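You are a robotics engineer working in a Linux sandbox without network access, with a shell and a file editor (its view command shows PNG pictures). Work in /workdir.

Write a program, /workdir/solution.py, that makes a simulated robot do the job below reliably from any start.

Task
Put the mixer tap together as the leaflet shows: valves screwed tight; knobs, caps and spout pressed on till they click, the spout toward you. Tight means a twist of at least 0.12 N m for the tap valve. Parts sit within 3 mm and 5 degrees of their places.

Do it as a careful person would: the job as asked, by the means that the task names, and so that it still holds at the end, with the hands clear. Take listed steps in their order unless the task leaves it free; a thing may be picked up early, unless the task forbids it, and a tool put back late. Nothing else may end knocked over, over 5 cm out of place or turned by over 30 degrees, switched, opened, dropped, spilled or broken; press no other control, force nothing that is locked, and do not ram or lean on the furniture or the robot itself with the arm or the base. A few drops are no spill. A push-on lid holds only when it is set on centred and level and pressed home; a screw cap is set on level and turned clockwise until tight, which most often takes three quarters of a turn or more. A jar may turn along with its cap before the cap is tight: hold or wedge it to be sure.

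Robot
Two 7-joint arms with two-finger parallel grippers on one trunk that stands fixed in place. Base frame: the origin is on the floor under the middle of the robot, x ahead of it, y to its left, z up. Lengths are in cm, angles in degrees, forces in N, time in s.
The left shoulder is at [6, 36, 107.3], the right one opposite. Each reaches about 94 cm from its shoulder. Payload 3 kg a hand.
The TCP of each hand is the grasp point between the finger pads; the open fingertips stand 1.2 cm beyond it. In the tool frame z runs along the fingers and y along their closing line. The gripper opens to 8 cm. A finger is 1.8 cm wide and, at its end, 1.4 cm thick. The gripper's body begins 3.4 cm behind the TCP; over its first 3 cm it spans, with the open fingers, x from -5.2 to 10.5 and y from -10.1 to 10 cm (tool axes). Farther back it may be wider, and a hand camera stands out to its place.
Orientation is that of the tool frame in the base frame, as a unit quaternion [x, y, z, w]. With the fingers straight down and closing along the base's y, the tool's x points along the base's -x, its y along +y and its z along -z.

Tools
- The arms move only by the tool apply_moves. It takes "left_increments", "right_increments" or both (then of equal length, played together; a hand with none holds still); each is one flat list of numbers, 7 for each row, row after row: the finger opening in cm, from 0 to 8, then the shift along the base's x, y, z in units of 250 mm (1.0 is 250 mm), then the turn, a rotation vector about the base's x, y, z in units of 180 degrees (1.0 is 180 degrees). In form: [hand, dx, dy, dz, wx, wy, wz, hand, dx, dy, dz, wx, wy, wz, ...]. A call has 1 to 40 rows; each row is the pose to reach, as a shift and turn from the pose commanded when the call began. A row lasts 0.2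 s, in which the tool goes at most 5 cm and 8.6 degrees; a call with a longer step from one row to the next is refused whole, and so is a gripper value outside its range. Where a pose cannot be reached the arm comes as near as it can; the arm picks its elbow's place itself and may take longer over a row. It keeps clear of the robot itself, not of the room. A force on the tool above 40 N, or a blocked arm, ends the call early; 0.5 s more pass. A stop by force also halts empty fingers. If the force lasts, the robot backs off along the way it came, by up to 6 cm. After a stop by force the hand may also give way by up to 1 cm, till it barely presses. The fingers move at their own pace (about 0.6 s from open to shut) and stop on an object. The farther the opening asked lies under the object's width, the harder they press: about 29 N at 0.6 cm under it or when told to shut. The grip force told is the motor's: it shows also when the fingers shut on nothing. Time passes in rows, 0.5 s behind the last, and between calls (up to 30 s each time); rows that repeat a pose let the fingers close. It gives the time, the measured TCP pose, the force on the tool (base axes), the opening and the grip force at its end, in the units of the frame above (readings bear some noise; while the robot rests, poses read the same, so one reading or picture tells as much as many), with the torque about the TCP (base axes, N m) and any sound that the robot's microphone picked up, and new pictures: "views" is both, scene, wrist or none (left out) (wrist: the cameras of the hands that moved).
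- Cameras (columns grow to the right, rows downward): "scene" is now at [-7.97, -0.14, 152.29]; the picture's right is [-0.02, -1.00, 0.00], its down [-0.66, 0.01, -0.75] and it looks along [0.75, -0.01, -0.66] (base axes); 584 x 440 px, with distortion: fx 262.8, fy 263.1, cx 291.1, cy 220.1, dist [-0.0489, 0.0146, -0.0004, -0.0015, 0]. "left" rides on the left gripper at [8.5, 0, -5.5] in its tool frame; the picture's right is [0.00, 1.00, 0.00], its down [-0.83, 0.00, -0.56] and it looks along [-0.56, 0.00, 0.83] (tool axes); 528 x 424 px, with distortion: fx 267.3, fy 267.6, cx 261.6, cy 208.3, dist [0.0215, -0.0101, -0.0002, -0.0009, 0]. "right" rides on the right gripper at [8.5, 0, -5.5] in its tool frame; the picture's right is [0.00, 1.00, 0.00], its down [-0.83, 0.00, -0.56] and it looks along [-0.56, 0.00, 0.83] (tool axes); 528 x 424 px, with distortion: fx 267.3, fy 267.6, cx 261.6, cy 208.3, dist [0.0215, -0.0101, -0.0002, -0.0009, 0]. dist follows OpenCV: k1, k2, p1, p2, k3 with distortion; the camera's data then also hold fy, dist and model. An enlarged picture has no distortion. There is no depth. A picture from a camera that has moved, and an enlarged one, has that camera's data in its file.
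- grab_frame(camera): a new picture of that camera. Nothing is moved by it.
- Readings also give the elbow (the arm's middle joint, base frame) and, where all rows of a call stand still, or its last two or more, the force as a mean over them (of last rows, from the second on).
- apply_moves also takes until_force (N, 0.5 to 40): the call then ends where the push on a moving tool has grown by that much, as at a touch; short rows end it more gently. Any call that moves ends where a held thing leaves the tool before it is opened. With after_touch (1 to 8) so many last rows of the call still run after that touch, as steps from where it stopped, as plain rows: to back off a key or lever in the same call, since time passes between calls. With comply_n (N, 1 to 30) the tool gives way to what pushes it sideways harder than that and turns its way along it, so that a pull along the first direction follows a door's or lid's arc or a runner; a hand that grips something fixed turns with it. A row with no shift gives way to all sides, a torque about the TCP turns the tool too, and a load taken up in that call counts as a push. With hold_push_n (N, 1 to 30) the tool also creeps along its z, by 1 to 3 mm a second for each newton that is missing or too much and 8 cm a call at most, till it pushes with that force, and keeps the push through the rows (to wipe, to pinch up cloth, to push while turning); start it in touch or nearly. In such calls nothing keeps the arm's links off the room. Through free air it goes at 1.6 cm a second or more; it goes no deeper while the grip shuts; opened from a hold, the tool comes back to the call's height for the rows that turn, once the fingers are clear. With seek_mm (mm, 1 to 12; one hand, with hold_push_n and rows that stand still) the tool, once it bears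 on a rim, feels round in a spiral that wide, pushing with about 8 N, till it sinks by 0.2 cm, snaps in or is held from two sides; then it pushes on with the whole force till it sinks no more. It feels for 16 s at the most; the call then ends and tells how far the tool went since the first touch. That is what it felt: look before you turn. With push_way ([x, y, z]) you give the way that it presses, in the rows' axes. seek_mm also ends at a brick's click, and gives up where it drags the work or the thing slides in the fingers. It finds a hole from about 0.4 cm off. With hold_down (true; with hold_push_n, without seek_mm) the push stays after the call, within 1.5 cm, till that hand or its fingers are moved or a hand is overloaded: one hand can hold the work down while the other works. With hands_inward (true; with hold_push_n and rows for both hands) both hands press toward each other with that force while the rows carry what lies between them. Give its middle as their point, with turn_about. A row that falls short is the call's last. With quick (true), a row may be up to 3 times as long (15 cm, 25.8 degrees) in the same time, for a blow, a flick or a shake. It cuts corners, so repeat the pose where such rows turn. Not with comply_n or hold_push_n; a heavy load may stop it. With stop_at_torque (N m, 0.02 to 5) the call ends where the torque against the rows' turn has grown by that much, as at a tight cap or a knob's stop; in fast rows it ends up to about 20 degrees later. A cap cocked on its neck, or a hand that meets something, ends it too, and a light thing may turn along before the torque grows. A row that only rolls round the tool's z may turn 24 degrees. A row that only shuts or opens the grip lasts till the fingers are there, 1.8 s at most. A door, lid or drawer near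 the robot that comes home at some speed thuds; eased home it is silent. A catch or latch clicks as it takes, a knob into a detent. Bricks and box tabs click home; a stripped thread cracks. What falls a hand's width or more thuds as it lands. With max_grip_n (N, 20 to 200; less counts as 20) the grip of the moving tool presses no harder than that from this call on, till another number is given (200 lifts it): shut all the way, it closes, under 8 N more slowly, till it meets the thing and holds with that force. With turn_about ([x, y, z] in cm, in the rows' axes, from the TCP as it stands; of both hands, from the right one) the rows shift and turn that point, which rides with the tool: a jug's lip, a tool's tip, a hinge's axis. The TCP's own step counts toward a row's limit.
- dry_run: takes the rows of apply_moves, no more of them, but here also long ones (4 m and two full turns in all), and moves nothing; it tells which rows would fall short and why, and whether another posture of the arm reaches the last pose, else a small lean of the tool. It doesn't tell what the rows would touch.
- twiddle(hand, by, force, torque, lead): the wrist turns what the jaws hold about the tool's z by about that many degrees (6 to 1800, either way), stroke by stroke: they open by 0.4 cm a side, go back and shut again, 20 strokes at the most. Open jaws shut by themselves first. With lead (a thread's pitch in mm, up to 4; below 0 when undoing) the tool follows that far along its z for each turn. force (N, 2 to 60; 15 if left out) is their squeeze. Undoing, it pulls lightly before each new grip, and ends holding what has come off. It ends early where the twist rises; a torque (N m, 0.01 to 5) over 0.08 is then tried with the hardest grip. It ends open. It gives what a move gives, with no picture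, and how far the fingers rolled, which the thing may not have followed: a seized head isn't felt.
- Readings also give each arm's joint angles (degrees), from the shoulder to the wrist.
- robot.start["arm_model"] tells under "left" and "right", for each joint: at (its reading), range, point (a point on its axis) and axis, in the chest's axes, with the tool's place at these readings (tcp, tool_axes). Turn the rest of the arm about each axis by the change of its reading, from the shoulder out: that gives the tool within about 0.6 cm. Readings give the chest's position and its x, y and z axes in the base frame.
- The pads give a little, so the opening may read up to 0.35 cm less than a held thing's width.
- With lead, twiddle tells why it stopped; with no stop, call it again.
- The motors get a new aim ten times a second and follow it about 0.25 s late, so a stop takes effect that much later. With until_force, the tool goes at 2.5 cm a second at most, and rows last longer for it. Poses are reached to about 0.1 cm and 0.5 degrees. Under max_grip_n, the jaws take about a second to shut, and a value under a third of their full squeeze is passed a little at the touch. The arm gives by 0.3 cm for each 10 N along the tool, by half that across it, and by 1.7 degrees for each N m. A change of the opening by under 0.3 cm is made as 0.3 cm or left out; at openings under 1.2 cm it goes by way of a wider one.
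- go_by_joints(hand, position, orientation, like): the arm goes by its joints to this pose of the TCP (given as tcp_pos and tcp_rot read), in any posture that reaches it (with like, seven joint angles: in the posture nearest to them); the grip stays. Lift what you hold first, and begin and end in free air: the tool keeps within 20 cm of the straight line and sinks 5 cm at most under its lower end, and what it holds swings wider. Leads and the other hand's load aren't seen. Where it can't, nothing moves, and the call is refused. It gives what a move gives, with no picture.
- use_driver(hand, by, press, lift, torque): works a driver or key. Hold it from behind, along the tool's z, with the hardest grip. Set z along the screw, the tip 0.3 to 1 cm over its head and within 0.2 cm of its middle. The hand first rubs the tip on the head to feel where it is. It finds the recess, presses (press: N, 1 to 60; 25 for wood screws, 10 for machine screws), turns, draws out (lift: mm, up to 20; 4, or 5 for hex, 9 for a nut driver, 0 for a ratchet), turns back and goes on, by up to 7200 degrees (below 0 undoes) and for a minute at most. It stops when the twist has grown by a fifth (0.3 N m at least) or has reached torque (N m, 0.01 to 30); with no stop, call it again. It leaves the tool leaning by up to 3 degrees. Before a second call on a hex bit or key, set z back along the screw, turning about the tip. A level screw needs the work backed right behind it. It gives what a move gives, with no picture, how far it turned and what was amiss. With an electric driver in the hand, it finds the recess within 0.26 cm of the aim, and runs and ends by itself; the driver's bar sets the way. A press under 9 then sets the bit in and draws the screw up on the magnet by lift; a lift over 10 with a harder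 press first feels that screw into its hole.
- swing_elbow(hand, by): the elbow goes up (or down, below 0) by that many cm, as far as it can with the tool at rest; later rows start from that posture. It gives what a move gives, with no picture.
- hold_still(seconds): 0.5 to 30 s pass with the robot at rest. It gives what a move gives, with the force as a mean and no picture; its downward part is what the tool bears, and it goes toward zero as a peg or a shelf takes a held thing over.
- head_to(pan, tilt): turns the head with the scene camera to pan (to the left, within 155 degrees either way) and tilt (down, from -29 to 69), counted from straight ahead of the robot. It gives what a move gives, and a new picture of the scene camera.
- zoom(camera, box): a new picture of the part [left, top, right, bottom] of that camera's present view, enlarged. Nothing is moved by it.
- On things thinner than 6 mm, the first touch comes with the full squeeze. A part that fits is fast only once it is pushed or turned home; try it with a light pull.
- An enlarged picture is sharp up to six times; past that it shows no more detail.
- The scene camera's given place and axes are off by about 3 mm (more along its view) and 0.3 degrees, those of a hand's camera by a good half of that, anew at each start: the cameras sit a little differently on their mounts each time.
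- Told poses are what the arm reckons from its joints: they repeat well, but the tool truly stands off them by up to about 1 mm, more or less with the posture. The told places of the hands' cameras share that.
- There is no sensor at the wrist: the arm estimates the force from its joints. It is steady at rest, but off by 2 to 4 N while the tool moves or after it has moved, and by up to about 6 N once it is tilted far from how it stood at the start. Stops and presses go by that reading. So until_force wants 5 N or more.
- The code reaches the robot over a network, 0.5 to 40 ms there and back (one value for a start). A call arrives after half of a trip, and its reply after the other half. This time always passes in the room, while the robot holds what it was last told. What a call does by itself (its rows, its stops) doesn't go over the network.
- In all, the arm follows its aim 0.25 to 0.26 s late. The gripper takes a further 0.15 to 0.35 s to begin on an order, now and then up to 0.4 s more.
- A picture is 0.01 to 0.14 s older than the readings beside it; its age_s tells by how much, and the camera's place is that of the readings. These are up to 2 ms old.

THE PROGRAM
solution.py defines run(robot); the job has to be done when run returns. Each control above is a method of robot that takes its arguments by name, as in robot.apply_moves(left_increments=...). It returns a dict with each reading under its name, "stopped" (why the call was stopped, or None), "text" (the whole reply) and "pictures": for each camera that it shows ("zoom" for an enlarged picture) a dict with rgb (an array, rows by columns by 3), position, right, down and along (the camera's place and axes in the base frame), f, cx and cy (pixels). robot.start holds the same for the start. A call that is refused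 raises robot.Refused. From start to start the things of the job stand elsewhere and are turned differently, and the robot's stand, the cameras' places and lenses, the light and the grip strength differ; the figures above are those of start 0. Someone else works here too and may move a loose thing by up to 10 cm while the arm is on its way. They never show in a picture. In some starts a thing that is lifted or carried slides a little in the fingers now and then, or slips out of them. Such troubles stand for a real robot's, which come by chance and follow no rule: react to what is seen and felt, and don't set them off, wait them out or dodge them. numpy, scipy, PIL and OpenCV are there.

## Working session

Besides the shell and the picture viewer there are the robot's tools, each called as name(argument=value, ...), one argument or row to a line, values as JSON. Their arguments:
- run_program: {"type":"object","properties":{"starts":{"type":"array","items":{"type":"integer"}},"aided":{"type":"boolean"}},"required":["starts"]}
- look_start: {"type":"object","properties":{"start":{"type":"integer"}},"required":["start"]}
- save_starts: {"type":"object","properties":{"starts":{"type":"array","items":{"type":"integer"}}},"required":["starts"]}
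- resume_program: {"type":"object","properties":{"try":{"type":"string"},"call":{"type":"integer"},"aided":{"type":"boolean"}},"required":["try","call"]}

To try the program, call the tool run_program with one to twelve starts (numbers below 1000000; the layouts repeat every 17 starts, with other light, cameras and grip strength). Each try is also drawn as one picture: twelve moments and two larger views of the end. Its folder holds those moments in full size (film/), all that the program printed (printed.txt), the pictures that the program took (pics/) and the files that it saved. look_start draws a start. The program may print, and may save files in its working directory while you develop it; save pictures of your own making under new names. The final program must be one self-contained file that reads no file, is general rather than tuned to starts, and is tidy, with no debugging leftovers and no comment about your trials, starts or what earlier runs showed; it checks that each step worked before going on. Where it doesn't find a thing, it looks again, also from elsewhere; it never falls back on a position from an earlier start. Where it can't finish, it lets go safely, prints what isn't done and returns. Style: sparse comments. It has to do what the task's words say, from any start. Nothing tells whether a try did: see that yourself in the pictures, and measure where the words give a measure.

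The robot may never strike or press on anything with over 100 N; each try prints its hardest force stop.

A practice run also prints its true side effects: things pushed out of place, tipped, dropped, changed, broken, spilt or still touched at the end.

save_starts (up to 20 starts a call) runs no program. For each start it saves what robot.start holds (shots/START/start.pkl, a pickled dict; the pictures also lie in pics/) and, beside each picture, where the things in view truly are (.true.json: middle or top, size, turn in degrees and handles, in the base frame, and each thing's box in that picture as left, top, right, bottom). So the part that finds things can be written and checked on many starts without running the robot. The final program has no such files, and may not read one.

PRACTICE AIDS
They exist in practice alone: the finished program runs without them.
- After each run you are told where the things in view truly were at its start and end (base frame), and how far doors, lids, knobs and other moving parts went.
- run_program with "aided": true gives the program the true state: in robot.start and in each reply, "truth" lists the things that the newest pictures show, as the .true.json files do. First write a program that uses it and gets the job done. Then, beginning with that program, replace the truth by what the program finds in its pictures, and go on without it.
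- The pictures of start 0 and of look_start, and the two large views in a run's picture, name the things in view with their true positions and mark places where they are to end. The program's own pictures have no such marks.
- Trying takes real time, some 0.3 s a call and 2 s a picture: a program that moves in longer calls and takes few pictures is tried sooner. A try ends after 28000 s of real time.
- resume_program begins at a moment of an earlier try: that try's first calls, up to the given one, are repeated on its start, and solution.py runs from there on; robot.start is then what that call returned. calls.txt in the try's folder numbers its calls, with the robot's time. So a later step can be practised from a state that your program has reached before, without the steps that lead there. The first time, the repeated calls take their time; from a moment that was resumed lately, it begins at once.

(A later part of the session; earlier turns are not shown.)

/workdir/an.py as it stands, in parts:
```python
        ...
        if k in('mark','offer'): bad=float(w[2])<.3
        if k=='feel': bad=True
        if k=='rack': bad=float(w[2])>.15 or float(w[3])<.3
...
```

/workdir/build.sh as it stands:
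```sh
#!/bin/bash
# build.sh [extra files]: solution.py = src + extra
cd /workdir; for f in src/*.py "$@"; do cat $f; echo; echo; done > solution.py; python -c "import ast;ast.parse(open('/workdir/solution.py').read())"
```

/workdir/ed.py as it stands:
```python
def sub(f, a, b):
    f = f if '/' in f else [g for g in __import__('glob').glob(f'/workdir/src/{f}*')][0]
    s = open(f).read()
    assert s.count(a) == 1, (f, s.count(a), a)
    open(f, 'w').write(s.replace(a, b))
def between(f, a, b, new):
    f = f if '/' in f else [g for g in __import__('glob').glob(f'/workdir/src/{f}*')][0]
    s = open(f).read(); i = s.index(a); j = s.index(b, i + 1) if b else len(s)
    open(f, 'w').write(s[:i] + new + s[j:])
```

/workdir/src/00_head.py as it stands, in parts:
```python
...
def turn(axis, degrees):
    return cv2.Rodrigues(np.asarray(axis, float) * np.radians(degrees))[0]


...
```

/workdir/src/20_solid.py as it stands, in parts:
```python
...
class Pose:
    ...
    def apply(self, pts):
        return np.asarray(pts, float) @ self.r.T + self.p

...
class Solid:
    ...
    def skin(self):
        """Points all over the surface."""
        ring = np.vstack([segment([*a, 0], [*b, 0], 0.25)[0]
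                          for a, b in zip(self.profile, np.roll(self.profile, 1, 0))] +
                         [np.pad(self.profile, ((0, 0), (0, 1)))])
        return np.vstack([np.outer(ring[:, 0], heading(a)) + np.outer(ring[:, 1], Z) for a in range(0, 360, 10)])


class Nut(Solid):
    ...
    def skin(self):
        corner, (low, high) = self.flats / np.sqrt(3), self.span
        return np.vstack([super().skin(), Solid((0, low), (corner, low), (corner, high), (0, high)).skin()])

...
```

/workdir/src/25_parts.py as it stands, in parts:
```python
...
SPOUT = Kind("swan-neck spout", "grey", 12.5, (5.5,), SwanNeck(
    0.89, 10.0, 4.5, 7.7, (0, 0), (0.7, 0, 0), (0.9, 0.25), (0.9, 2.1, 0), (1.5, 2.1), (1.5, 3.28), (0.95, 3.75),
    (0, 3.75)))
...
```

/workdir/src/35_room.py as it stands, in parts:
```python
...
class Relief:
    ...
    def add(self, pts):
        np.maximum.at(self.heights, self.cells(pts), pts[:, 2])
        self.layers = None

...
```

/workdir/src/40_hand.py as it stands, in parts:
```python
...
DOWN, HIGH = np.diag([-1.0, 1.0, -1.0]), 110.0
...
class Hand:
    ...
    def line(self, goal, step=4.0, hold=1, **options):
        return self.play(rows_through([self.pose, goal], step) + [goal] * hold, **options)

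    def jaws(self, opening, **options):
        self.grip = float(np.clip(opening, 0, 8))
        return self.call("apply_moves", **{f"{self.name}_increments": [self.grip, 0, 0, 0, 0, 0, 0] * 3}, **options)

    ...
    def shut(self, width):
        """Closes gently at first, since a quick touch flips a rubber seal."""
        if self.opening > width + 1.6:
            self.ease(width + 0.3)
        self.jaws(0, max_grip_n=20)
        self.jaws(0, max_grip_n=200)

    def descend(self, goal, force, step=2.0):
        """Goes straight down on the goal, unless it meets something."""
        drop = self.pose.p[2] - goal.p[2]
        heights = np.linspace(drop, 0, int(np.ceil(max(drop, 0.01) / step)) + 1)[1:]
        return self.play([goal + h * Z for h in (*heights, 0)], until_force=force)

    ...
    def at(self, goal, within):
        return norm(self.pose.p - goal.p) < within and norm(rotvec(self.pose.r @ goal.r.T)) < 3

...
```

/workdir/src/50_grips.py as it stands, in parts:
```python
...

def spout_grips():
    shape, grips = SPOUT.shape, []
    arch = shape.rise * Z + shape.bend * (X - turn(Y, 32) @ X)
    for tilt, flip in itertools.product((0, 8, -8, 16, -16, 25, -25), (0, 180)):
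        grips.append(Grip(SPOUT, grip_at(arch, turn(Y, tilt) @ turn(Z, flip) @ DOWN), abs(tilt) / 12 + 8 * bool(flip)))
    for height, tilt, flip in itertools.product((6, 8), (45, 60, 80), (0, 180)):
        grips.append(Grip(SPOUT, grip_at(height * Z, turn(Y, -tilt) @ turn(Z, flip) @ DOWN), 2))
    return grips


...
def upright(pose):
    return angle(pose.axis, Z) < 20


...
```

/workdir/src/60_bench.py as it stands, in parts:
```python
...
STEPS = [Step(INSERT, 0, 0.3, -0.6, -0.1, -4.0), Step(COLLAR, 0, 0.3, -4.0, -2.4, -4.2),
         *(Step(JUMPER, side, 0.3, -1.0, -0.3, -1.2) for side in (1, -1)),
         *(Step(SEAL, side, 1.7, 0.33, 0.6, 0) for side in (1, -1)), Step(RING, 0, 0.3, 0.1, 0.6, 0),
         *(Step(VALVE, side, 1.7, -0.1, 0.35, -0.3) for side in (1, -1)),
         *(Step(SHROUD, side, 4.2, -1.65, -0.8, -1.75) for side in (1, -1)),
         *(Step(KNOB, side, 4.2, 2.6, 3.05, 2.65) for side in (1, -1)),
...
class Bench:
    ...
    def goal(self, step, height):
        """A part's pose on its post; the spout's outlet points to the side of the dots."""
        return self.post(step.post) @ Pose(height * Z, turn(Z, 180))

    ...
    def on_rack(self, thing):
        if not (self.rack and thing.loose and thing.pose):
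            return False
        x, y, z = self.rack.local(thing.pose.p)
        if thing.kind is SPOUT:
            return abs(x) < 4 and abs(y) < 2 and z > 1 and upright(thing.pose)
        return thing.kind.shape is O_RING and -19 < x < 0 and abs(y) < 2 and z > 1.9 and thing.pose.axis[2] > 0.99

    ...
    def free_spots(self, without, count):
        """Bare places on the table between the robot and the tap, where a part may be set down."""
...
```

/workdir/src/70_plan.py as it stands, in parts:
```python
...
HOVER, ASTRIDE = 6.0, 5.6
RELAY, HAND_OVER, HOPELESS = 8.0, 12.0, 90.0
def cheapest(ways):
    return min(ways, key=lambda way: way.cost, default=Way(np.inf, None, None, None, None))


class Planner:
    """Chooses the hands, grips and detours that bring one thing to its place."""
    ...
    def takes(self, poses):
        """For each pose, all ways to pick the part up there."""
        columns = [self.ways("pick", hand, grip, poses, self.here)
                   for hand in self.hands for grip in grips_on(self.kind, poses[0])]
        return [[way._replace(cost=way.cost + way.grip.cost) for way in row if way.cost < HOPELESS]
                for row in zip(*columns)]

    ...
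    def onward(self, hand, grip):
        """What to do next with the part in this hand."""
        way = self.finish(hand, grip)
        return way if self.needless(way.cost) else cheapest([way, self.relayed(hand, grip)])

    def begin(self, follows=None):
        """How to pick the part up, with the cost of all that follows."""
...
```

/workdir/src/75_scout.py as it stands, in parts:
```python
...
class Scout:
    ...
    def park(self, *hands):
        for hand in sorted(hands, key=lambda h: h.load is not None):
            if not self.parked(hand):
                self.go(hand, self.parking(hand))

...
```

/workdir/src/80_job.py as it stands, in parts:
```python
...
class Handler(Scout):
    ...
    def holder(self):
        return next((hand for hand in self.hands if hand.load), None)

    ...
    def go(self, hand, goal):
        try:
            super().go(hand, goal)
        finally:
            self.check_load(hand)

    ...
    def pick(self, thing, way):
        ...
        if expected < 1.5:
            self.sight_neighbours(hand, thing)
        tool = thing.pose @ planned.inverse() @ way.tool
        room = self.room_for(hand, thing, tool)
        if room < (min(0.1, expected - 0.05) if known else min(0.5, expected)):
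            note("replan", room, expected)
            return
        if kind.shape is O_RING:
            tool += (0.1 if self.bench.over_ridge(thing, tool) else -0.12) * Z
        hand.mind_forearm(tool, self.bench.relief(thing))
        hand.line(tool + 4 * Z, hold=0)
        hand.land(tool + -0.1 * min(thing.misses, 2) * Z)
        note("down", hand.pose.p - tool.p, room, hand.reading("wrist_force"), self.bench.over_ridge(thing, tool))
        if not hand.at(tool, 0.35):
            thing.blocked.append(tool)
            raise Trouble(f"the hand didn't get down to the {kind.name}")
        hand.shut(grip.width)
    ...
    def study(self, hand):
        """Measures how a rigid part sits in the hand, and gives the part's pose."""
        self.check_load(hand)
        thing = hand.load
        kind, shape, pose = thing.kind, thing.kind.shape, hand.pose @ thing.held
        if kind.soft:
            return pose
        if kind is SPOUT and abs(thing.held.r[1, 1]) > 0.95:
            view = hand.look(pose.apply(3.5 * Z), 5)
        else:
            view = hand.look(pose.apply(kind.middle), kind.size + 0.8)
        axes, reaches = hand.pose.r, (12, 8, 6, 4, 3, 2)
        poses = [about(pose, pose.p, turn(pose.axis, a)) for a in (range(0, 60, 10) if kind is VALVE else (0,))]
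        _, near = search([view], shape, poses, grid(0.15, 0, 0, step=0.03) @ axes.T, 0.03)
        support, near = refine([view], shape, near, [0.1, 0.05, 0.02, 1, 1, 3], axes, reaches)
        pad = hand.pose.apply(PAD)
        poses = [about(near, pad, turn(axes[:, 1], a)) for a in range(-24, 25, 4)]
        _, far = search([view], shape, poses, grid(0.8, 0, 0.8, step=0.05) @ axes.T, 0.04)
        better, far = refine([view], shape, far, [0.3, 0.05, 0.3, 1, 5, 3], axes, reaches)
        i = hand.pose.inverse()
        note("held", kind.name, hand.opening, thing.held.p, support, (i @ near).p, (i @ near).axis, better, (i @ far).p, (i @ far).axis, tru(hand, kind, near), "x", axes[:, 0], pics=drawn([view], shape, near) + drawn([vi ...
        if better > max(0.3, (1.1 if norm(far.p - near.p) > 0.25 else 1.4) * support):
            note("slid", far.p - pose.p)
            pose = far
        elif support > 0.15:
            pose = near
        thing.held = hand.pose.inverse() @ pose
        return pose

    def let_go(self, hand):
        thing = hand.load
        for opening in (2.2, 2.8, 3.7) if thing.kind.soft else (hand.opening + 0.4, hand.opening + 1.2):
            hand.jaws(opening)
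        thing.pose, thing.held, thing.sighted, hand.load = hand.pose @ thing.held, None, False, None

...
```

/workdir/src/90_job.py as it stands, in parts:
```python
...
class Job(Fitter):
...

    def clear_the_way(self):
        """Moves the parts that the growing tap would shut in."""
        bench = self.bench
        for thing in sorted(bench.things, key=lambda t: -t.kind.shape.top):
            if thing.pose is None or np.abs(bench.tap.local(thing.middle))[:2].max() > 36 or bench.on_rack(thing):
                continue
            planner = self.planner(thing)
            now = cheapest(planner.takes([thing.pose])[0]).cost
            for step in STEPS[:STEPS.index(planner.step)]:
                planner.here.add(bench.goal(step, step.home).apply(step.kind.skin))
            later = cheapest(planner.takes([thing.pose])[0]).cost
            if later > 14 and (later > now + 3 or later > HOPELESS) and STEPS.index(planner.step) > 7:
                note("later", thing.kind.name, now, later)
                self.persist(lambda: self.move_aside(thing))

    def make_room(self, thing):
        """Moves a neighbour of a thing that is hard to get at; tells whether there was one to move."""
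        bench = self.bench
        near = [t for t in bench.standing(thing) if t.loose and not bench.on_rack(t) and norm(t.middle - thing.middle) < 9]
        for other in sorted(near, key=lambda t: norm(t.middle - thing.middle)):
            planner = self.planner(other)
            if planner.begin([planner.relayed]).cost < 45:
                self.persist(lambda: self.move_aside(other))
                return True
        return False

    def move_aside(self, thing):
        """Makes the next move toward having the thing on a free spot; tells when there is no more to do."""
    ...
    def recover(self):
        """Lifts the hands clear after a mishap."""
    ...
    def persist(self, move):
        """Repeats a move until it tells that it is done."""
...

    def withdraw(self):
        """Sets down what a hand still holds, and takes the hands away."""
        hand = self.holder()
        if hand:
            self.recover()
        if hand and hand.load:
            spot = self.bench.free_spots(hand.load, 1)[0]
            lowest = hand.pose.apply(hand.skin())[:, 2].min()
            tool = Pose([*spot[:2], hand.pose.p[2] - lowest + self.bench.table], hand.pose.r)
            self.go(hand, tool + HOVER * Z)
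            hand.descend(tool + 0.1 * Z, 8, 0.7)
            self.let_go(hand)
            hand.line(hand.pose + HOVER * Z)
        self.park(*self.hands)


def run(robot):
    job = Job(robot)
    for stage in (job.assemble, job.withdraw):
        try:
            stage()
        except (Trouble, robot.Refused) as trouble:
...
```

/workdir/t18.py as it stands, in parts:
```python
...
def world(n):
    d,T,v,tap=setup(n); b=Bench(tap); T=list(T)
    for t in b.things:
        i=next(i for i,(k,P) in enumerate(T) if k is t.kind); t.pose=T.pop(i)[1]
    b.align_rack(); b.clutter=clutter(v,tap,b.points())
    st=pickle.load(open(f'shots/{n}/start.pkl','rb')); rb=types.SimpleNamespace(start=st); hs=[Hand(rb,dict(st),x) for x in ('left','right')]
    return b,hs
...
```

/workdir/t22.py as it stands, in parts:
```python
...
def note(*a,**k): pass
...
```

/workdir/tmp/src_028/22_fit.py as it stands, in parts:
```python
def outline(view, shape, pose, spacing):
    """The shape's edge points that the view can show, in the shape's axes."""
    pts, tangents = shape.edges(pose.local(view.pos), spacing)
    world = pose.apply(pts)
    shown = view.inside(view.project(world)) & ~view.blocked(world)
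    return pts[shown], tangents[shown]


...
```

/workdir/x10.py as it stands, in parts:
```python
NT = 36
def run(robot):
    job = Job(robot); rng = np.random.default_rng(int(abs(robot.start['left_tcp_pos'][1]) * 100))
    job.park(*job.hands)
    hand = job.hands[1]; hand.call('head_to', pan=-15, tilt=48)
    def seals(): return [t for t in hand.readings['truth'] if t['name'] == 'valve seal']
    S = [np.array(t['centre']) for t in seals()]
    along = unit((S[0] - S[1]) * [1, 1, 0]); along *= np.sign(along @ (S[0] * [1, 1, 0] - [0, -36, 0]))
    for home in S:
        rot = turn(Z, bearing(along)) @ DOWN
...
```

```bash
cd /workdir && python - <<'E'
from ed import *
sub('40','''        self.jaws(0, max_grip_n=20)
''','''        if self.jaws(0, max_grip_n=20)["stopped"]:
            self.jaws(0)
''')
sub('80','else -0.12) * Z','else -0.07) * Z')
sub('50','turn(Z, flip) @ DOWN), 2))','turn(Z, flip) @ DOWN), 14))')
sub('50','''def spout_grips():
''','''def spout_grips():
    """Grips on the arch, and as a last resort on the riser, where the arch hides the foot from the camera."""
''')
sub('80','''        axes, reaches = hand.pose.r, (12, 8, 6, 4, 3, 2)
''','''        if np.sum(outline(view, shape, pose, 0.3)[0][:, 2] < shape.top) < 10:
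            return pose
        axes, reaches = hand.pose.r, (12, 8, 6, 4, 3, 2)
''')
sub('80','''"""Measures how a rigid part sits in the hand, and gives the part's pose."""''','''"""Measures how a rigid part sits in the hand, if its body shows, and gives the part's pose."""''')
between('90','    def clear_the_way(self):','    def make_room(','''    def gets_shut_in(self, thing):
        """Whether the growing tap would make the thing hard to get at."""
        bench, planner = self.bench, self.planner(thing)
        before = STEPS[:STEPS.index(planner.step)]
        if thing.pose is None or bench.on_rack(thing) or len(before) < 8:
            return False
        now = cheapest(planner.takes([thing.pose])[0]).cost
        for step in before:
            planner.here.add(bench.goal(step, step.home).apply(step.kind.skin))
        later = cheapest(planner.takes([thing.pose])[0]).cost
        note("later", thing.kind.name, now, later)
        return later > 14 and (later > now + 3 or later > HOPELESS)

    def clear_the_way(self):
        for thing in sorted(self.bench.things, key=lambda t: -t.kind.shape.top):
            for _ in range(3):
                if not self.gets_shut_in(thing):
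                    break
                self.persist(lambda: self.move_aside(thing))

''')
between('90','    def withdraw(self):','def run(robot)','''    def withdraw(self):
        """Sets down what a hand still holds, the spout on its post, and takes the hands away."""
        bench, hand = self.bench, self.holder()
        if hand:
            self.recover()
        if hand and hand.load:
            pose, lowest = hand.pose @ hand.load.held, hand.pose.apply(hand.skin())[:, 2].min()
            if hand.load.kind is SPOUT and upright(pose):
                shift = bench.goal(STEPS[-1], STEPS[-1].low).p - pose.p
            else:
                spot = (bench.free_spots(hand.load, 1) or [bench.tap.apply(-12 * X)])[0]
                shift = spot - [*pose.p[:2], lowest - 0.1]
            tool = hand.pose + shift
            self.go(hand, tool + HOVER * Z)
            hand.descend(tool, 8, 0.7)
            self.let_go(hand)
            hand.line(hand.pose + HOVER * Z)
        self.park(*self.hands)


''')
E
./build.sh; timeout 500 python t20.py 7 10 2>&1 | tail -20; cat t20.py
```

```text
7 ['cap 9>43>18'] jum:44r20 rin:13r12 val:35l106R 83
10 ['valv inf>inf>33', 'knob 4>14>12'] val:25l108H 75
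from t18 import *
for n in [int(a) for a in sys.argv[1:]]:
    b,hs=world(n); out=[]; t0=time.time(); pre=[]
    for thing in sorted(b.things, key=lambda t: -t.kind.shape.top):
        if np.abs(b.tap.local(thing.middle))[:2].max() > 36 or b.on_rack(thing): continue
        st=[s for s in STEPS if s.kind is thing.kind][-1]; p=Planner(b,hs,st,thing)
        now=cheapest(p.takes([thing.pose])[0]).cost
        for step in STEPS[:STEPS.index(st)]: p.here.add(b.goal(step, step.home).apply(step.kind.skin))
        later=cheapest(p.takes([thing.pose])[0]).cost
        if later > 14 and (later > now + 3 or later > HOPELESS) and STEPS.index(st) > 7:
            p=Planner(b,hs,st,thing); w=p.begin([p.relayed]); pre.append(f'{thing.kind.name.split()[-1][:4]} {now:.0f}>{later:.0f}>{w.cost:.0f}')
            if w.hand:
                o=p.relayed(w.hand,w.grip); thing.pose=o.tool@w.grip.pose.inverse()
    for s in STEPS:
        c=[(Planner(b,hs,s,t),t) for t in b.things if t.kind is s.kind and t.loose]; c=[(p.begin(),p,t) for p,t in c]; w,p,t=min(c,key=lambda x:x[0].cost)
        txt=f'{s.kind.name.split()[-1][:3]}:{w.cost:.0f}'
        if w.hand:
            o=p.onward(w.hand,w.grip); txt+=f'{w.hand.name[0]}{w.grip.tilt:.0f}'+{'fit':'','hand over':'H','set down':'R',None:'?'}[o.action]
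        if w.cost>(20 if s.kind is VALVE else 9): out.append(txt)
        t.step=s; t.pose=b.goal(s,s.home)
    print(n,pre,' '.join(out),round(time.time()-t0),flush=True)
```

```bash
cd /workdir && python - <<'E'
from ed import *
sub('50','abs(tilt) / 12 + 8 * bool(flip)','abs(tilt) / 12 + 14 * bool(flip)')
sub('50','"""Grips on the arch, and as a last resort on the riser, where the arch hides the foot from the camera."""','"""Grips on the arch and on the riser; those in which the arch hides the foot from the camera cost more."""')
E
./build.sh; cat > t25.py <<'E'
from t18 import *
for n in [int(a) for a in sys.argv[1:]]:
    b,hs=world(n)
    for s in STEPS[:-1]:
        t=next(t for t in b.things if t.kind is s.kind and t.loose); t.step=s; t.pose=b.goal(s,s.home)
    p=Planner(b,hs,STEPS[-1],b.things[-1]); w=p.begin(); o=p.onward(w.hand,w.grip)
    print(n,round(w.cost,1),w.hand.name,round(w.grip.tilt),round(w.grip.cost,1),o.action,round(o.cost,1),flush=True)
E
head -5 t12.py; cat dev.py | head; timeout 550 python t25.py 10 1 13 14 15 3 2 5
```

```text
from dev import *
def lying(base,axis):
    y=unit(np.cross(axis,Z)); return Pose(base,np.column_stack([np.cross(y,axis),y,axis]))
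def true_things(truth):
    out=[]
import glob,pickle,json,sys,time
for _f in sorted(glob.glob('/workdir/src/*.py')): exec(compile(open(_f).read(),_f,'exec'))
from PIL import Image
np.set_printoptions(precision=3,suppress=True,linewidth=170)
def overlay(v,pts,sc=1,col=(0,255,255),im=None):
    if im is None: im=np.ascontiguousarray(cv2.resize(v.rgb,None,fx=sc,fy=sc,interpolation=cv2.INTER_CUBIC).clip(0,255).astype(np.uint8))
    for u in v.project(pts):
        u=(u+.5)*sc-.5
        if abs(u).max()<5000: cv2.circle(im,(int(u[0]*8),int(u[1]*8)),5,col,-1,cv2.LINE_AA,3)
    return im
10 7.3 left 0 0.0 fit 7.3
1 7.4 left 0 0.0 fit 7.3
13 7.4 left 0 0.0 fit 7.4
14 7.3 left 0 0.0 fit 7.3
15 6.8 left 0 0.0 fit 6.8
3 4.1 right 0 0.0 fit 0.2
2 10.4 right 16 1.3 set down 9.0
5 10.0 right 16 1.3 set down 8.7
```

run_program(
  starts=[61,58,46,47,48,49],
  aided=true,
)

```text
start 61: the program ran to its end; ended at 1118 s after 479 calls; force stops 0; side effects: none; picture: runs/048_start61/film.png
truly, at the start (base frame, cm): valve seal middle [46.3, -1.9, 76.4], turned 138.0 degrees; valve seal middle [50.0, -5.3, 76.4], turned 138.0 degrees; spout ring middle [53.7, -8.7, 76.4], turned 138.0 degrees; spout collar middle [76.5, 14.6, 74.6], turned 13.0 degrees; flow insert middle [55.8, 26.5, 74.8], turned 175.0 degrees; washer jumper middle [67.3, 36.2, 75.4], turned -167.0 degrees; valve shroud middle [71.2, 47.9, 76.1], turned -10.0 degrees; washer jumper middle [65.6, 6.5, 75.4], turned 166.0 degrees; valve shroud middle [52.1, 6.7, 76.1], turned 95.0 degrees; tap valve middle [83.5, 28.8, 75.1], turned 119.0 degrees; tap knob middle [92.2, 34.3, 75.5], turned -56.0 degrees; red index cap middle [58.6, 32.3, 74.8], turned -79.0 degrees; tap valve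 middle [62.4, 0.9, 75.1], turned 79.0 degrees; tap knob middle [81.8, 41.0, 75.5], turned 131.0 degrees; blue index cap middle [31.1, 6.5, 74.8], turned 55.0 degrees; swan-neck spout middle [60.6, -14.9, 83.1], turned 48.0 degrees
truly, at the end (base frame, cm): valve seal middle [69.7, 25.8, 81.6], turned 178.0 degrees; valve seal middle [59.0, 15.2, 81.6], turned 145.0 degrees; spout ring middle [64.4, 20.5, 84.0], turned 165.0 degrees; spout collar middle [64.3, 20.6, 80.2], turned 13.0 degrees; flow insert middle [64.4, 20.5, 80.6], turned 160.0 degrees; washer jumper middle [69.7, 25.9, 81.6], turned 178.0 degrees; valve shroud middle [69.8, 25.9, 81.7], turned -25.0 degrees; washer jumper middle [59.0, 15.2, 81.6], turned 166.0 degrees; valve shroud middle [59.0, 15.2, 81.7], turned 96.0 degrees; tap valve middle [59.0, 15.1, 83.3], turned 134.0 degrees; tap knob middle [69.7, 25.9, 85.5], turned -81.0 degrees; red index cap middle [69.7, 25.9, 87.3], turned -78.0 degrees; tap valve middle [69.7, 25.9, 83.3], turned -150.0 degrees; tap knob middle [59.0, 15.1, 85.5], turned 117.0 degrees; blue index cap middle [59.0, 15.1, 87.3], turned 10.0 degrees; swan-neck spout middle [61.3, 23.5, 90.0], turned -135.0 degrees
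Trying again: the valve seal slipped out of the hand.
The tap is assembled.

start 58: the program ran to its end; ended at 1069 s after 460 calls; force stops 0; side effects: none; picture: runs/048_start58/film.png
truly, at the start (base frame, cm): valve seal middle [65.8, -21.3, 76.4], turned 166.0 degrees; valve seal middle [70.6, -22.4, 76.4], turned 166.0 degrees; spout ring middle [75.5, -23.6, 76.4], turned 166.0 degrees; spout collar middle [68.2, -11.0, 74.6], turned 11.0 degrees; flow insert middle [68.0, 33.9, 74.8], turned 31.0 degrees; washer jumper middle [61.6, 33.2, 75.4], turned -77.0 degrees; valve shroud middle [81.8, 19.4, 76.1], turned 1.0 degrees; washer jumper middle [84.4, -1.3, 75.4], turned -11.0 degrees; valve shroud middle [57.9, -28.2, 76.1], turned 169.0 degrees; tap valve middle [60.8, 44.5, 75.1], turned -41.0 degrees; tap knob middle [75.2, 29.6, 75.5], turned 140.0 degrees; red index cap middle [66.8, 8.0, 74.8], turned 108.0 degrees; tap valve middle [78.3, -11.6, 75.1], turned 77.0 degrees; tap knob middle [64.4, 0.8, 75.5], turned 59.0 degrees; blue index cap middle [87.2, -8.9, 74.8], turned 11.0 degrees; swan-neck spout middle [84.5, -25.8, 83.1], turned 76.0 degrees
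truly, at the end (base frame, cm): spout ring middle [76.0, 5.0, 84.0], turned -150.0 degrees; spout collar middle [76.0, 4.9, 80.2], turned 26.0 degrees; flow insert middle [76.0, 5.0, 80.6], turned 1.0 degrees; washer jumper middle [76.0, 12.7, 81.6], turned -78.0 degrees; valve shroud middle [76.0, 12.6, 81.7], turned 1.0 degrees; valve shroud middle [76.0, -2.6, 81.7], turned -176.0 degrees; tap valve middle [76.0, 12.6, 83.3], turned -134.0 degrees; tap knob middle [76.0, 12.6, 85.6], turned 109.0 degrees; red index cap middle [76.0, 12.6, 87.4], turned 115.0 degrees; tap valve middle [76.0, -2.6, 83.3], turned -179.0 degrees; tap knob middle [76.0, -2.6, 85.5], turned 89.0 degrees; blue index cap middle [76.0, -2.6, 87.3], turned 25.0 degrees; swan-neck spout middle [71.7, 5.1, 90.0], turned -91.0 degrees; igniter button cap middle [61.0, 65.6, 75.6], turned 180.0 degrees; hob knob middle [61.2, 55.2, 75.2], turned -110.0 degrees; battery middle [61.0, 74.2, 76.5], turned -180.0 degrees
The tap is assembled.

start 46: the program ran to its end; ended at 1293 s after 516 calls; force stops 0; side effects: none; picture: runs/048_start46/film.png
truly, at the start (base frame, cm): valve seal middle [68.9, -17.1, 76.4], turned -170.0 degrees; valve seal middle [73.8, -16.3, 76.4], turned -170.0 degrees; spout ring middle [78.8, -15.4, 76.4], turned -170.0 degrees; spout collar middle [65.4, 32.1, 74.6], turned -110.0 degrees; flow insert middle [88.7, 7.0, 74.8], turned -94.0 degrees; washer jumper middle [69.7, 43.5, 75.4], turned 65.0 degrees; valve shroud middle [59.7, 20.8, 76.1], turned -26.0 degrees; washer jumper middle [62.2, -7.3, 75.4], turned 80.0 degrees; valve shroud middle [82.0, -2.6, 76.1], turned 132.0 degrees; tap valve middle [84.5, 45.7, 75.1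], turned 159.0 degrees; tap knob middle [84.6, 30.1, 75.5], turned 123.0 degrees; red index cap middle [68.4, 19.3, 74.8], turned -49.0 degrees; tap valve middle [63.1, 9.1, 75.1], turned -84.0 degrees; tap knob middle [75.1, 37.4, 75.5], turned -105.0 degrees; blue index cap middle [64.6, -0.2, 74.8], turned 69.0 degrees; swan-neck spout middle [87.9, -13.9, 83.1], turned 100.0 degrees
truly, at the end (base frame, cm): valve seal middle [76.0, 7.4, 81.6], turned -135.0 degrees; spout ring middle [76.0, 15.0, 84.0], turned -105.0 degrees; spout collar middle [75.9, 14.9, 80.2], turned -124.0 degrees; washer jumper middle [76.0, 22.5, 81.6], turned 36.0 degrees; valve shroud middle [76.0, 22.6, 81.7], turned -10.0 degrees; washer jumper middle [75.9, 7.4, 81.6], turned 53.0 degrees; valve shroud middle [76.0, 7.4, 81.7], turned -153.0 degrees; tap valve middle [76.0, 22.6, 83.3], turned -26.0 degrees; tap knob middle [76.0, 7.4, 85.5], turned 64.0 degrees; red index cap middle [76.0, 22.6, 87.3], turned -44.0 degrees; tap valve middle [76.0, 7.4, 83.3], turned -106.0 degrees; tap knob middle [76.0, 22.6, 85.6], turned -121.0 degrees; blue index cap middle [76.0, 7.4, 87.3], turned 83.0 degrees; swan-neck spout middle [71.7, 15.1, 90.0], turned -91.0 degrees; hob knob middle [61.2, 65.2, 75.2], turned -110.0 degrees
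Trying again: the spout collar is no longer where it was.
Trying again: the tap valve is no longer where it was.
The tap is assembled.

start 47: the program ran to its end; ended at 989 s after 434 calls; force stops 0; side effects: none; picture: runs/048_start47/film.png
truly, at the start (base frame, cm): valve seal middle [40.9, -1.3, 76.4], turned 144.0 degrees; valve seal middle [45.0, -4.2, 76.4], turned 144.0 degrees; spout ring middle [49.0, -7.2, 76.4], turned 144.0 degrees; spout collar middle [69.8, 8.3, 74.6], turned 13.0 degrees; flow insert middle [59.8, 29.3, 74.8], turned 2.0 degrees; washer jumper middle [58.1, 34.1, 75.4], turned -43.0 degrees; valve shroud middle [87.8, 37.6, 76.1], turned 90.0 degrees; washer jumper middle [48.0, 12.8, 75.4], turned 58.0 degrees; valve shroud middle [52.3, 4.2, 76.1], turned 88.0 degrees; tap valve middle [51.1, 23.8, 75.1], turned -144.0 degrees; tap knob middle [78.1, 36.7, 75.5], turned -50.0 degrees; red index cap middle [70.5, 33.6, 74.8], turned -28.0 degrees; tap valve middle [43.4, 21.3, 75.1], turned -15.0 degrees; tap knob middle [74.7, 48.9, 75.5], turned 62.0 degrees; blue index cap middle [77.8, 20.1, 74.8], turned 82.0 degrees; swan-neck spout middle [56.5, -12.6, 83.1], turned 54.0 degrees
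truly, at the end (base frame, cm): spout ring middle [64.4, 20.5, 84.0], turned -165.0 degrees; spout collar middle [64.4, 20.5, 80.2], turned 28.0 degrees; flow insert middle [64.3, 20.5, 80.6], turned -13.0 degrees; washer jumper middle [69.8, 25.9, 81.6], turned -58.0 degrees; valve shroud middle [59.0, 15.1, 81.7], turned 60.0 degrees; washer jumper middle [59.0, 15.2, 81.6], turned 56.0 degrees; valve shroud middle [69.8, 25.9, 81.7], turned 118.0 degrees; tap valve middle [59.0, 15.1, 83.3], turned 177.0 degrees; tap knob middle [59.0, 15.1, 85.5], turned -50.0 degrees; red index cap middle [69.7, 25.9, 87.3], turned -44.0 degrees; tap valve middle [69.7, 25.9, 83.3], turned -149.0 degrees; tap knob middle [69.7, 25.9, 85.6], turned 32.0 degrees; blue index cap middle [59.0, 15.1, 87.3], turned 67.0 degrees; swan-neck spout middle [61.2, 23.5, 90.0], turned -134.0 degrees; leaflet middle [70.8, -58.1, 87.3], turned 45.0 degrees
The tap is assembled.

start 48: the program ran to its end; ended at 1147 s after 491 calls; force stops 0; side effects: none; picture: runs/048_start48/film.png
truly, at the start (base frame, cm): valve seal middle [37.3, 5.2, 76.4], turned 135.0 degrees; valve seal middle [40.8, 1.6, 76.4], turned 135.0 degrees; spout ring middle [44.3, -1.9, 76.4], turned 135.0 degrees; spout collar middle [63.5, 6.2, 74.6], turned 52.0 degrees; flow insert middle [42.4, 17.4, 74.8], turned 10.0 degrees; washer jumper middle [51.7, 20.1, 75.4], turned 12.0 degrees; valve shroud middle [77.7, 14.7, 76.1], turned 175.0 degrees; washer jumper middle [49.7, 5.1, 75.4], turned -134.0 degrees; valve shroud middle [36.5, 15.1, 76.1], turned -57.0 degrees; tap valve middle [84.3, 36.7, 75.1], turned 63.0 degrees; tap knob middle [78.7, 30.9, 75.5], turned 159.0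 degrees; red index cap middle [65.4, 43.0, 74.8], turned 136.0 degrees; tap valve middle [55.2, 26.0, 75.1], turned -173.0 degrees; tap knob middle [62.2, 35.2, 75.5], turned 30.0 degrees; blue index cap middle [69.3, 9.7, 74.8], turned 37.0 degrees; swan-neck spout middle [50.9, -8.5, 83.1], turned 45.0 degrees
truly, at the end (base frame, cm): spout ring middle [64.3, 20.5, 84.0], turned 165.0 degrees; spout collar middle [64.4, 20.5, 80.2], turned 126.0 degrees; flow insert middle [64.3, 20.5, 80.6], turned 24.0 degrees; washer jumper middle [69.7, 25.8, 81.6], turned 27.0 degrees; valve shroud middle [58.9, 15.2, 81.7], turned -156.0 degrees; washer jumper middle [59.0, 15.2, 81.6], turned -132.0 degrees; valve shroud middle [69.8, 25.9, 81.7], turned 3.0 degrees; tap valve middle [59.0, 15.1, 83.3], turned 92.0 degrees; tap knob middle [59.0, 15.1, 85.6], turned 150.0 degrees; red index cap middle [69.7, 25.9, 87.3], turned 121.0 degrees; tap valve middle [69.7, 25.9, 83.3], turned -106.0 degrees; tap knob middle [69.7, 25.9, 85.5], turned 90.0 degrees; blue index cap middle [59.0, 15.1, 87.3], turned 54.0 degrees; swan-neck spout middle [61.4, 23.6, 90.0], turned -137.0 degrees; leaflet middle [70.8, -58.1, 87.3], turned 45.0 degrees
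Trying again: the jaws didn't close on the washer jumper.
Trying again: the washer jumper is no longer where it was.
Trying again: the tap valve is no longer where it was.
Trying again: the tap knob slipped out of the hand.
The tap is assembled.

start 49: the program ran to its end; ended at 1218 s after 507 calls; force stops 0; side effects: none; picture: runs/048_start49/film.png
truly, at the start (base frame, cm): valve seal middle [50.9, -8.8, 76.4], turned 141.0 degrees; valve seal middle [54.8, -11.9, 76.4], turned 141.0 degrees; spout ring middle [58.7, -15.0, 76.4], turned 141.0 degrees; spout collar middle [51.6, 5.8, 74.6], turned 63.0 degrees; flow insert middle [67.2, 35.8, 74.8], turned 70.0 degrees; washer jumper middle [58.3, -1.3, 75.4], turned 50.0 degrees; valve shroud middle [59.8, 22.6, 76.1], turned 55.0 degrees; washer jumper middle [88.8, 11.9, 75.4], turned 131.0 degrees; valve shroud middle [69.3, -4.1, 76.1], turned 108.0 degrees; tap valve middle [73.7, 3.9, 75.1], turned 40.0 degrees; tap knob middle [74.7, 36.9, 75.5], turned 157.0 degrees; red index cap middle [82.0, 29.0, 74.8], turned -17.0 degrees; tap valve middle [61.6, 13.4, 75.1], turned -21.0 degrees; tap knob middle [70.0, 27.5, 75.5], turned 57.0 degrees; blue index cap middle [46.7, 1.9, 74.8], turned 76.0 degrees; swan-neck spout middle [65.9, -20.8, 83.1], turned 51.0 degrees
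truly, at the end (base frame, cm): valve seal middle [66.1, 8.1, 81.6], turned 154.0 degrees; valve seal middle [76.8, 18.8, 81.6], turned 179.0 degrees; spout ring middle [71.5, 13.4, 84.0], turned 164.0 degrees; spout collar middle [71.4, 13.4, 80.2], turned 78.0 degrees; flow insert middle [71.4, 13.4, 80.6], turned 55.0 degrees; washer jumper middle [76.8, 18.7, 81.6], turned 81.0 degrees; valve shroud middle [76.8, 18.9, 81.7], turned 56.0 degrees; washer jumper middle [66.1, 8.0, 81.6], turned 141.0 degrees; valve shroud middle [66.1, 8.1, 81.7], turned 138.0 degrees; tap valve middle [66.0, 8.1, 83.3], turned 149.0 degrees; tap knob middle [76.8, 18.8, 85.5], turned 142.0 degrees; red index cap middle [76.8, 18.8, 87.3], turned -18.0 degrees; tap valve middle [76.8, 18.8, 83.3], turned -106.0 degrees; tap knob middle [66.0, 8.1, 85.5], turned -12.0 degrees; blue index cap middle [66.0, 8.1, 87.3], turned 100.0 degrees; swan-neck spout middle [68.4, 16.5, 90.0], turned -135.0 degrees
Trying again: the tap valve slipped out of the hand.
Trying again: the left forearm hangs too low.
Trying again: the valve seal slipped out of the hand.
Trying again: the tap knob slipped out of the hand.
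The tap is assembled.
```

```bash
cd /workdir; sed -i "s/if k=='feel': bad=True/if k=='feel': bad=abs(float(w[5]))>.15/" an.py; python an.py 048 | cut -c1-220
```

```text
048_start46 'left', 0.0, False) q=[0, 4] mb=557 t=1227 real=1282 cpu=303
  36 aside tap valve 38.23
  57 green 0.66 False TRUE d[0.06 -0.04 -0.07] tilt 0
  60 sight spout collar 0.03 [66.45 33.18 74.03] [1.11 1.09 -0.] [0. 0. 1.] TRUE d[1.74 4.11 -0.08] tilt 0
  61 TROUBLE the spout collar is no longer where it was
  66 fallen spout collar 0.59 [68.21 37.35 74.81] 0.0 TRUE d[-0.01 -0.05 -0.21] tilt 0
  92 plan washer jumper 42.15 ('right', 45.52, False) t=306
  99 replan -0.05 0.12
  102 plan washer jumper 29.60 ('right', 25.86, False) t=332
  167 sight tap valve 0.02 [60.94 -6.73 75.79] [-0.04 -0.71 0.] [0.60 -0.73 -0.31] TRUE d[3.1 3.59 0.01] tilt 108
  168 TROUBLE the tap valve is no longer where it was
  171 fallen tap valve 0.39 [65.39 -4.74 75.18] 108.22 TRUE d[0. -0.05 -0.08] tilt 108
  201 plan tap valve 32.93 ('right', 121.81, True) t=766
  318 rack 0.17 0.47
  338 after swan-neck spout 0.41 1.0 [-0.00 0.03 -1.95] [-0.02 -0.00 1.] TRUE d[0.28 0.03 0.38] tilt 0
048_start47 ('left', 0.0, False) q=[16, 0] mb=840 t=935 real=911 cpu=156
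  40 aside tap valve 31.67
  215 event left apply_moves stopped in row 3 (left hand): it sank and bears again, or is held from two sides ['the left tool went since the first touch
  262 rack 0.17 0.49
048_start48 'left', 0.0, False) q=[0, 2] mb=836 t=1083 real=1064 cpu=226
  33 feel left 0.0 0.25 -0.18 [-1.3 0.9 3.4] 73.98
  34 feel left 0.0 0.5 -0.18 [-2.8 2.2 8.2] 73.98
  43 aside tap valve 31.57
  81 TROUBLE the jaws didn't close on the washer jumper
  83 sight washer jumper 0.02 [49.46 4.06 74.15] [-0.21 -1.11 -0.] [-0. -0. 1.] TRUE d[-5.46 3.23 -0.21] tilt 0
  84 TROUBLE the washer jumper is no longer where it was
  89 fallen washer jumper 0.51 [43.94 7.27 75.72] 0.0 TRUE d[0.05 0.02 -0.32] tilt 0
  101 after washer jumper 0.42 0.91 [-0.04 -0.08 -1.09] [-0.01 0.00 1.] TRUE d[-0.01 0.1 -0.35] tilt 0
  115 in ["stopped in row 4 (right hand): UNTIL"] [-0.02 0.00 0.18] -1.0 [-0.8 -3.8 0.7] TRUE d[0.06 0.01 -0.22] tilt 0
  158 sight tap valve 0.13 [52.03 27.96 75.92] [-0.66 0.01 -0.00] [-0.94 0.10 -0.31] TRUE d[0.19 0.61 -0.12] tilt 108
  159 TROUBLE the tap valve is no longer where it was
  162 fallen tap valve 0.37 [50.12 28.80 75.42] 107.46 TRUE d[-0.03 -0. -0.32] tilt 108
  216 in ["stopped in row 18 (left hand): UNTIL"] [0.02 0.02 -1.55] -1.65 [-0.7 2. 1.4] TRUE d[-0.01 0.05 -0.24] tilt 0
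  246 event left apply_moves stopped in row 3 (left hand): the held thing left the tool [78.7 30.85 79.28] 3.4
  247 TROUBLE the tap knob slipped out of the hand
  254 fallen tap knob 0.67 [79.36 30.75 75.87] 0.0 TRUE d[0.04 0.05 -0.37] tilt 0
  304 rack 0.22 0.51
048_start49 9999999981, False) q=[-3, 0] mb=553 t=1163 real=1218 cpu=276
  41 aside tap valve 30.78
  49 aside tap valve 37.50
  56 event right apply_moves stopped in row 6 (right hand): the held thing left the tool [71.47 5.49 88.94] 3.55
  57 travel ['stopped in row 6 (right hand): the held thing left the tool'] [19.17 -10.02 10.55] [31.3 55.7 2. 59.1 -1.9 66.2 -110.4]
  58 TROUBLE the tap valve slipped out of the hand
  61 fallen tap valve 0.36 [73.15 5.22 75.18] 108.22 TRUE d[0.05 -0.02 -0.09] tilt 108
  66 aside tap valve 41.09
  113 TROUBLE the left forearm hangs too low
  124 in ["stopped in row 5 (left hand): UNTIL"] [-0.01 -0.01 -0.40] -1.0 [0.1 1.9 -0.2] TRUE d[0.44 -0.07 0.7] tilt 1
  132 event left apply_moves stopped in row 10 (left hand): the held thing left the tool [65. 2.3 85.65] 0.15
  133 travel ['stopped in row 10 (left hand): the held thing left the tool'] [-11.82 -16.49 -0.95] [29.9 37.8 -0.2 96.5 0.4 45.7 -170.6]
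  134 TROUBLE the valve seal slipped out of the hand
  139 fallen valve seal 0.55 [62.83 0.14 74.31] 0.0 TRUE d[0.06 0.05 -0.12] tilt 0
  264 event left apply_moves stopped in row 3 (left hand): it sank and bears again, or is held from two sides ['the left tool went since the first touch
  276 event left apply_moves stopped in row 5 (left hand): the held thing left the tool [69.83 23.96 85.14] 0.0
  277 travel ['stopped in row 5 (left hand): the held thing left the tool'] [3.82 15.97 -4.80] [-3.5 34.8 15.2 104.4 -12.7 42.2 -37.]
  278 TROUBLE the tap knob slipped out of the hand
  283 fallen tap knob 0.67 [68.31 23.49 75.65] 0.0 TRUE d[-0.01 0.01 -0.16] tilt 0
  327 rack 0.17 0.41
048_start58 99999999981, False) q=[0, 1] mb=557 t=1013 real=1009 cpu=174
  39 aside tap valve 36.01
  51 aside blue index cap 13.65
  101 plan washer jumper 43.73 ('right', 18.24, False) t=325
  290 rack 0.24 0.48
048_start61 left', 0.0, False) q=[0, 23] mb=669 t=1053 real=1073 cpu=190
  39 aside tap valve 32.79
  53 aside tap knob 13.39
  110 event left apply_moves stopped in row 6 (left hand): the held thing left the tool [57.75 2.49 82.47] 0.0
  111 travel ['stopped in row 6 (left hand): the held thing left the tool'] [-11.98 -23.50 -4.12] [39.4 32.5 -6.6 112.1 6.3 35.9 -1.1]
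  112 TROUBLE the valve seal slipped out of the hand
  117 fallen valve seal 0.48 [54.11 -0.84 74.34] 0.0 TRUE d[-0.02 -0.06 -0.15] tilt 0
  226 in ["stopped in row 18 (right hand): UNTIL"] [0.05 0.01 -1.55] -1.65 [-1.1 0.2 1.8] TRUE d[-0.06 -0.01 -0.14] tilt 0
  291 rack 0.20 0.51
```

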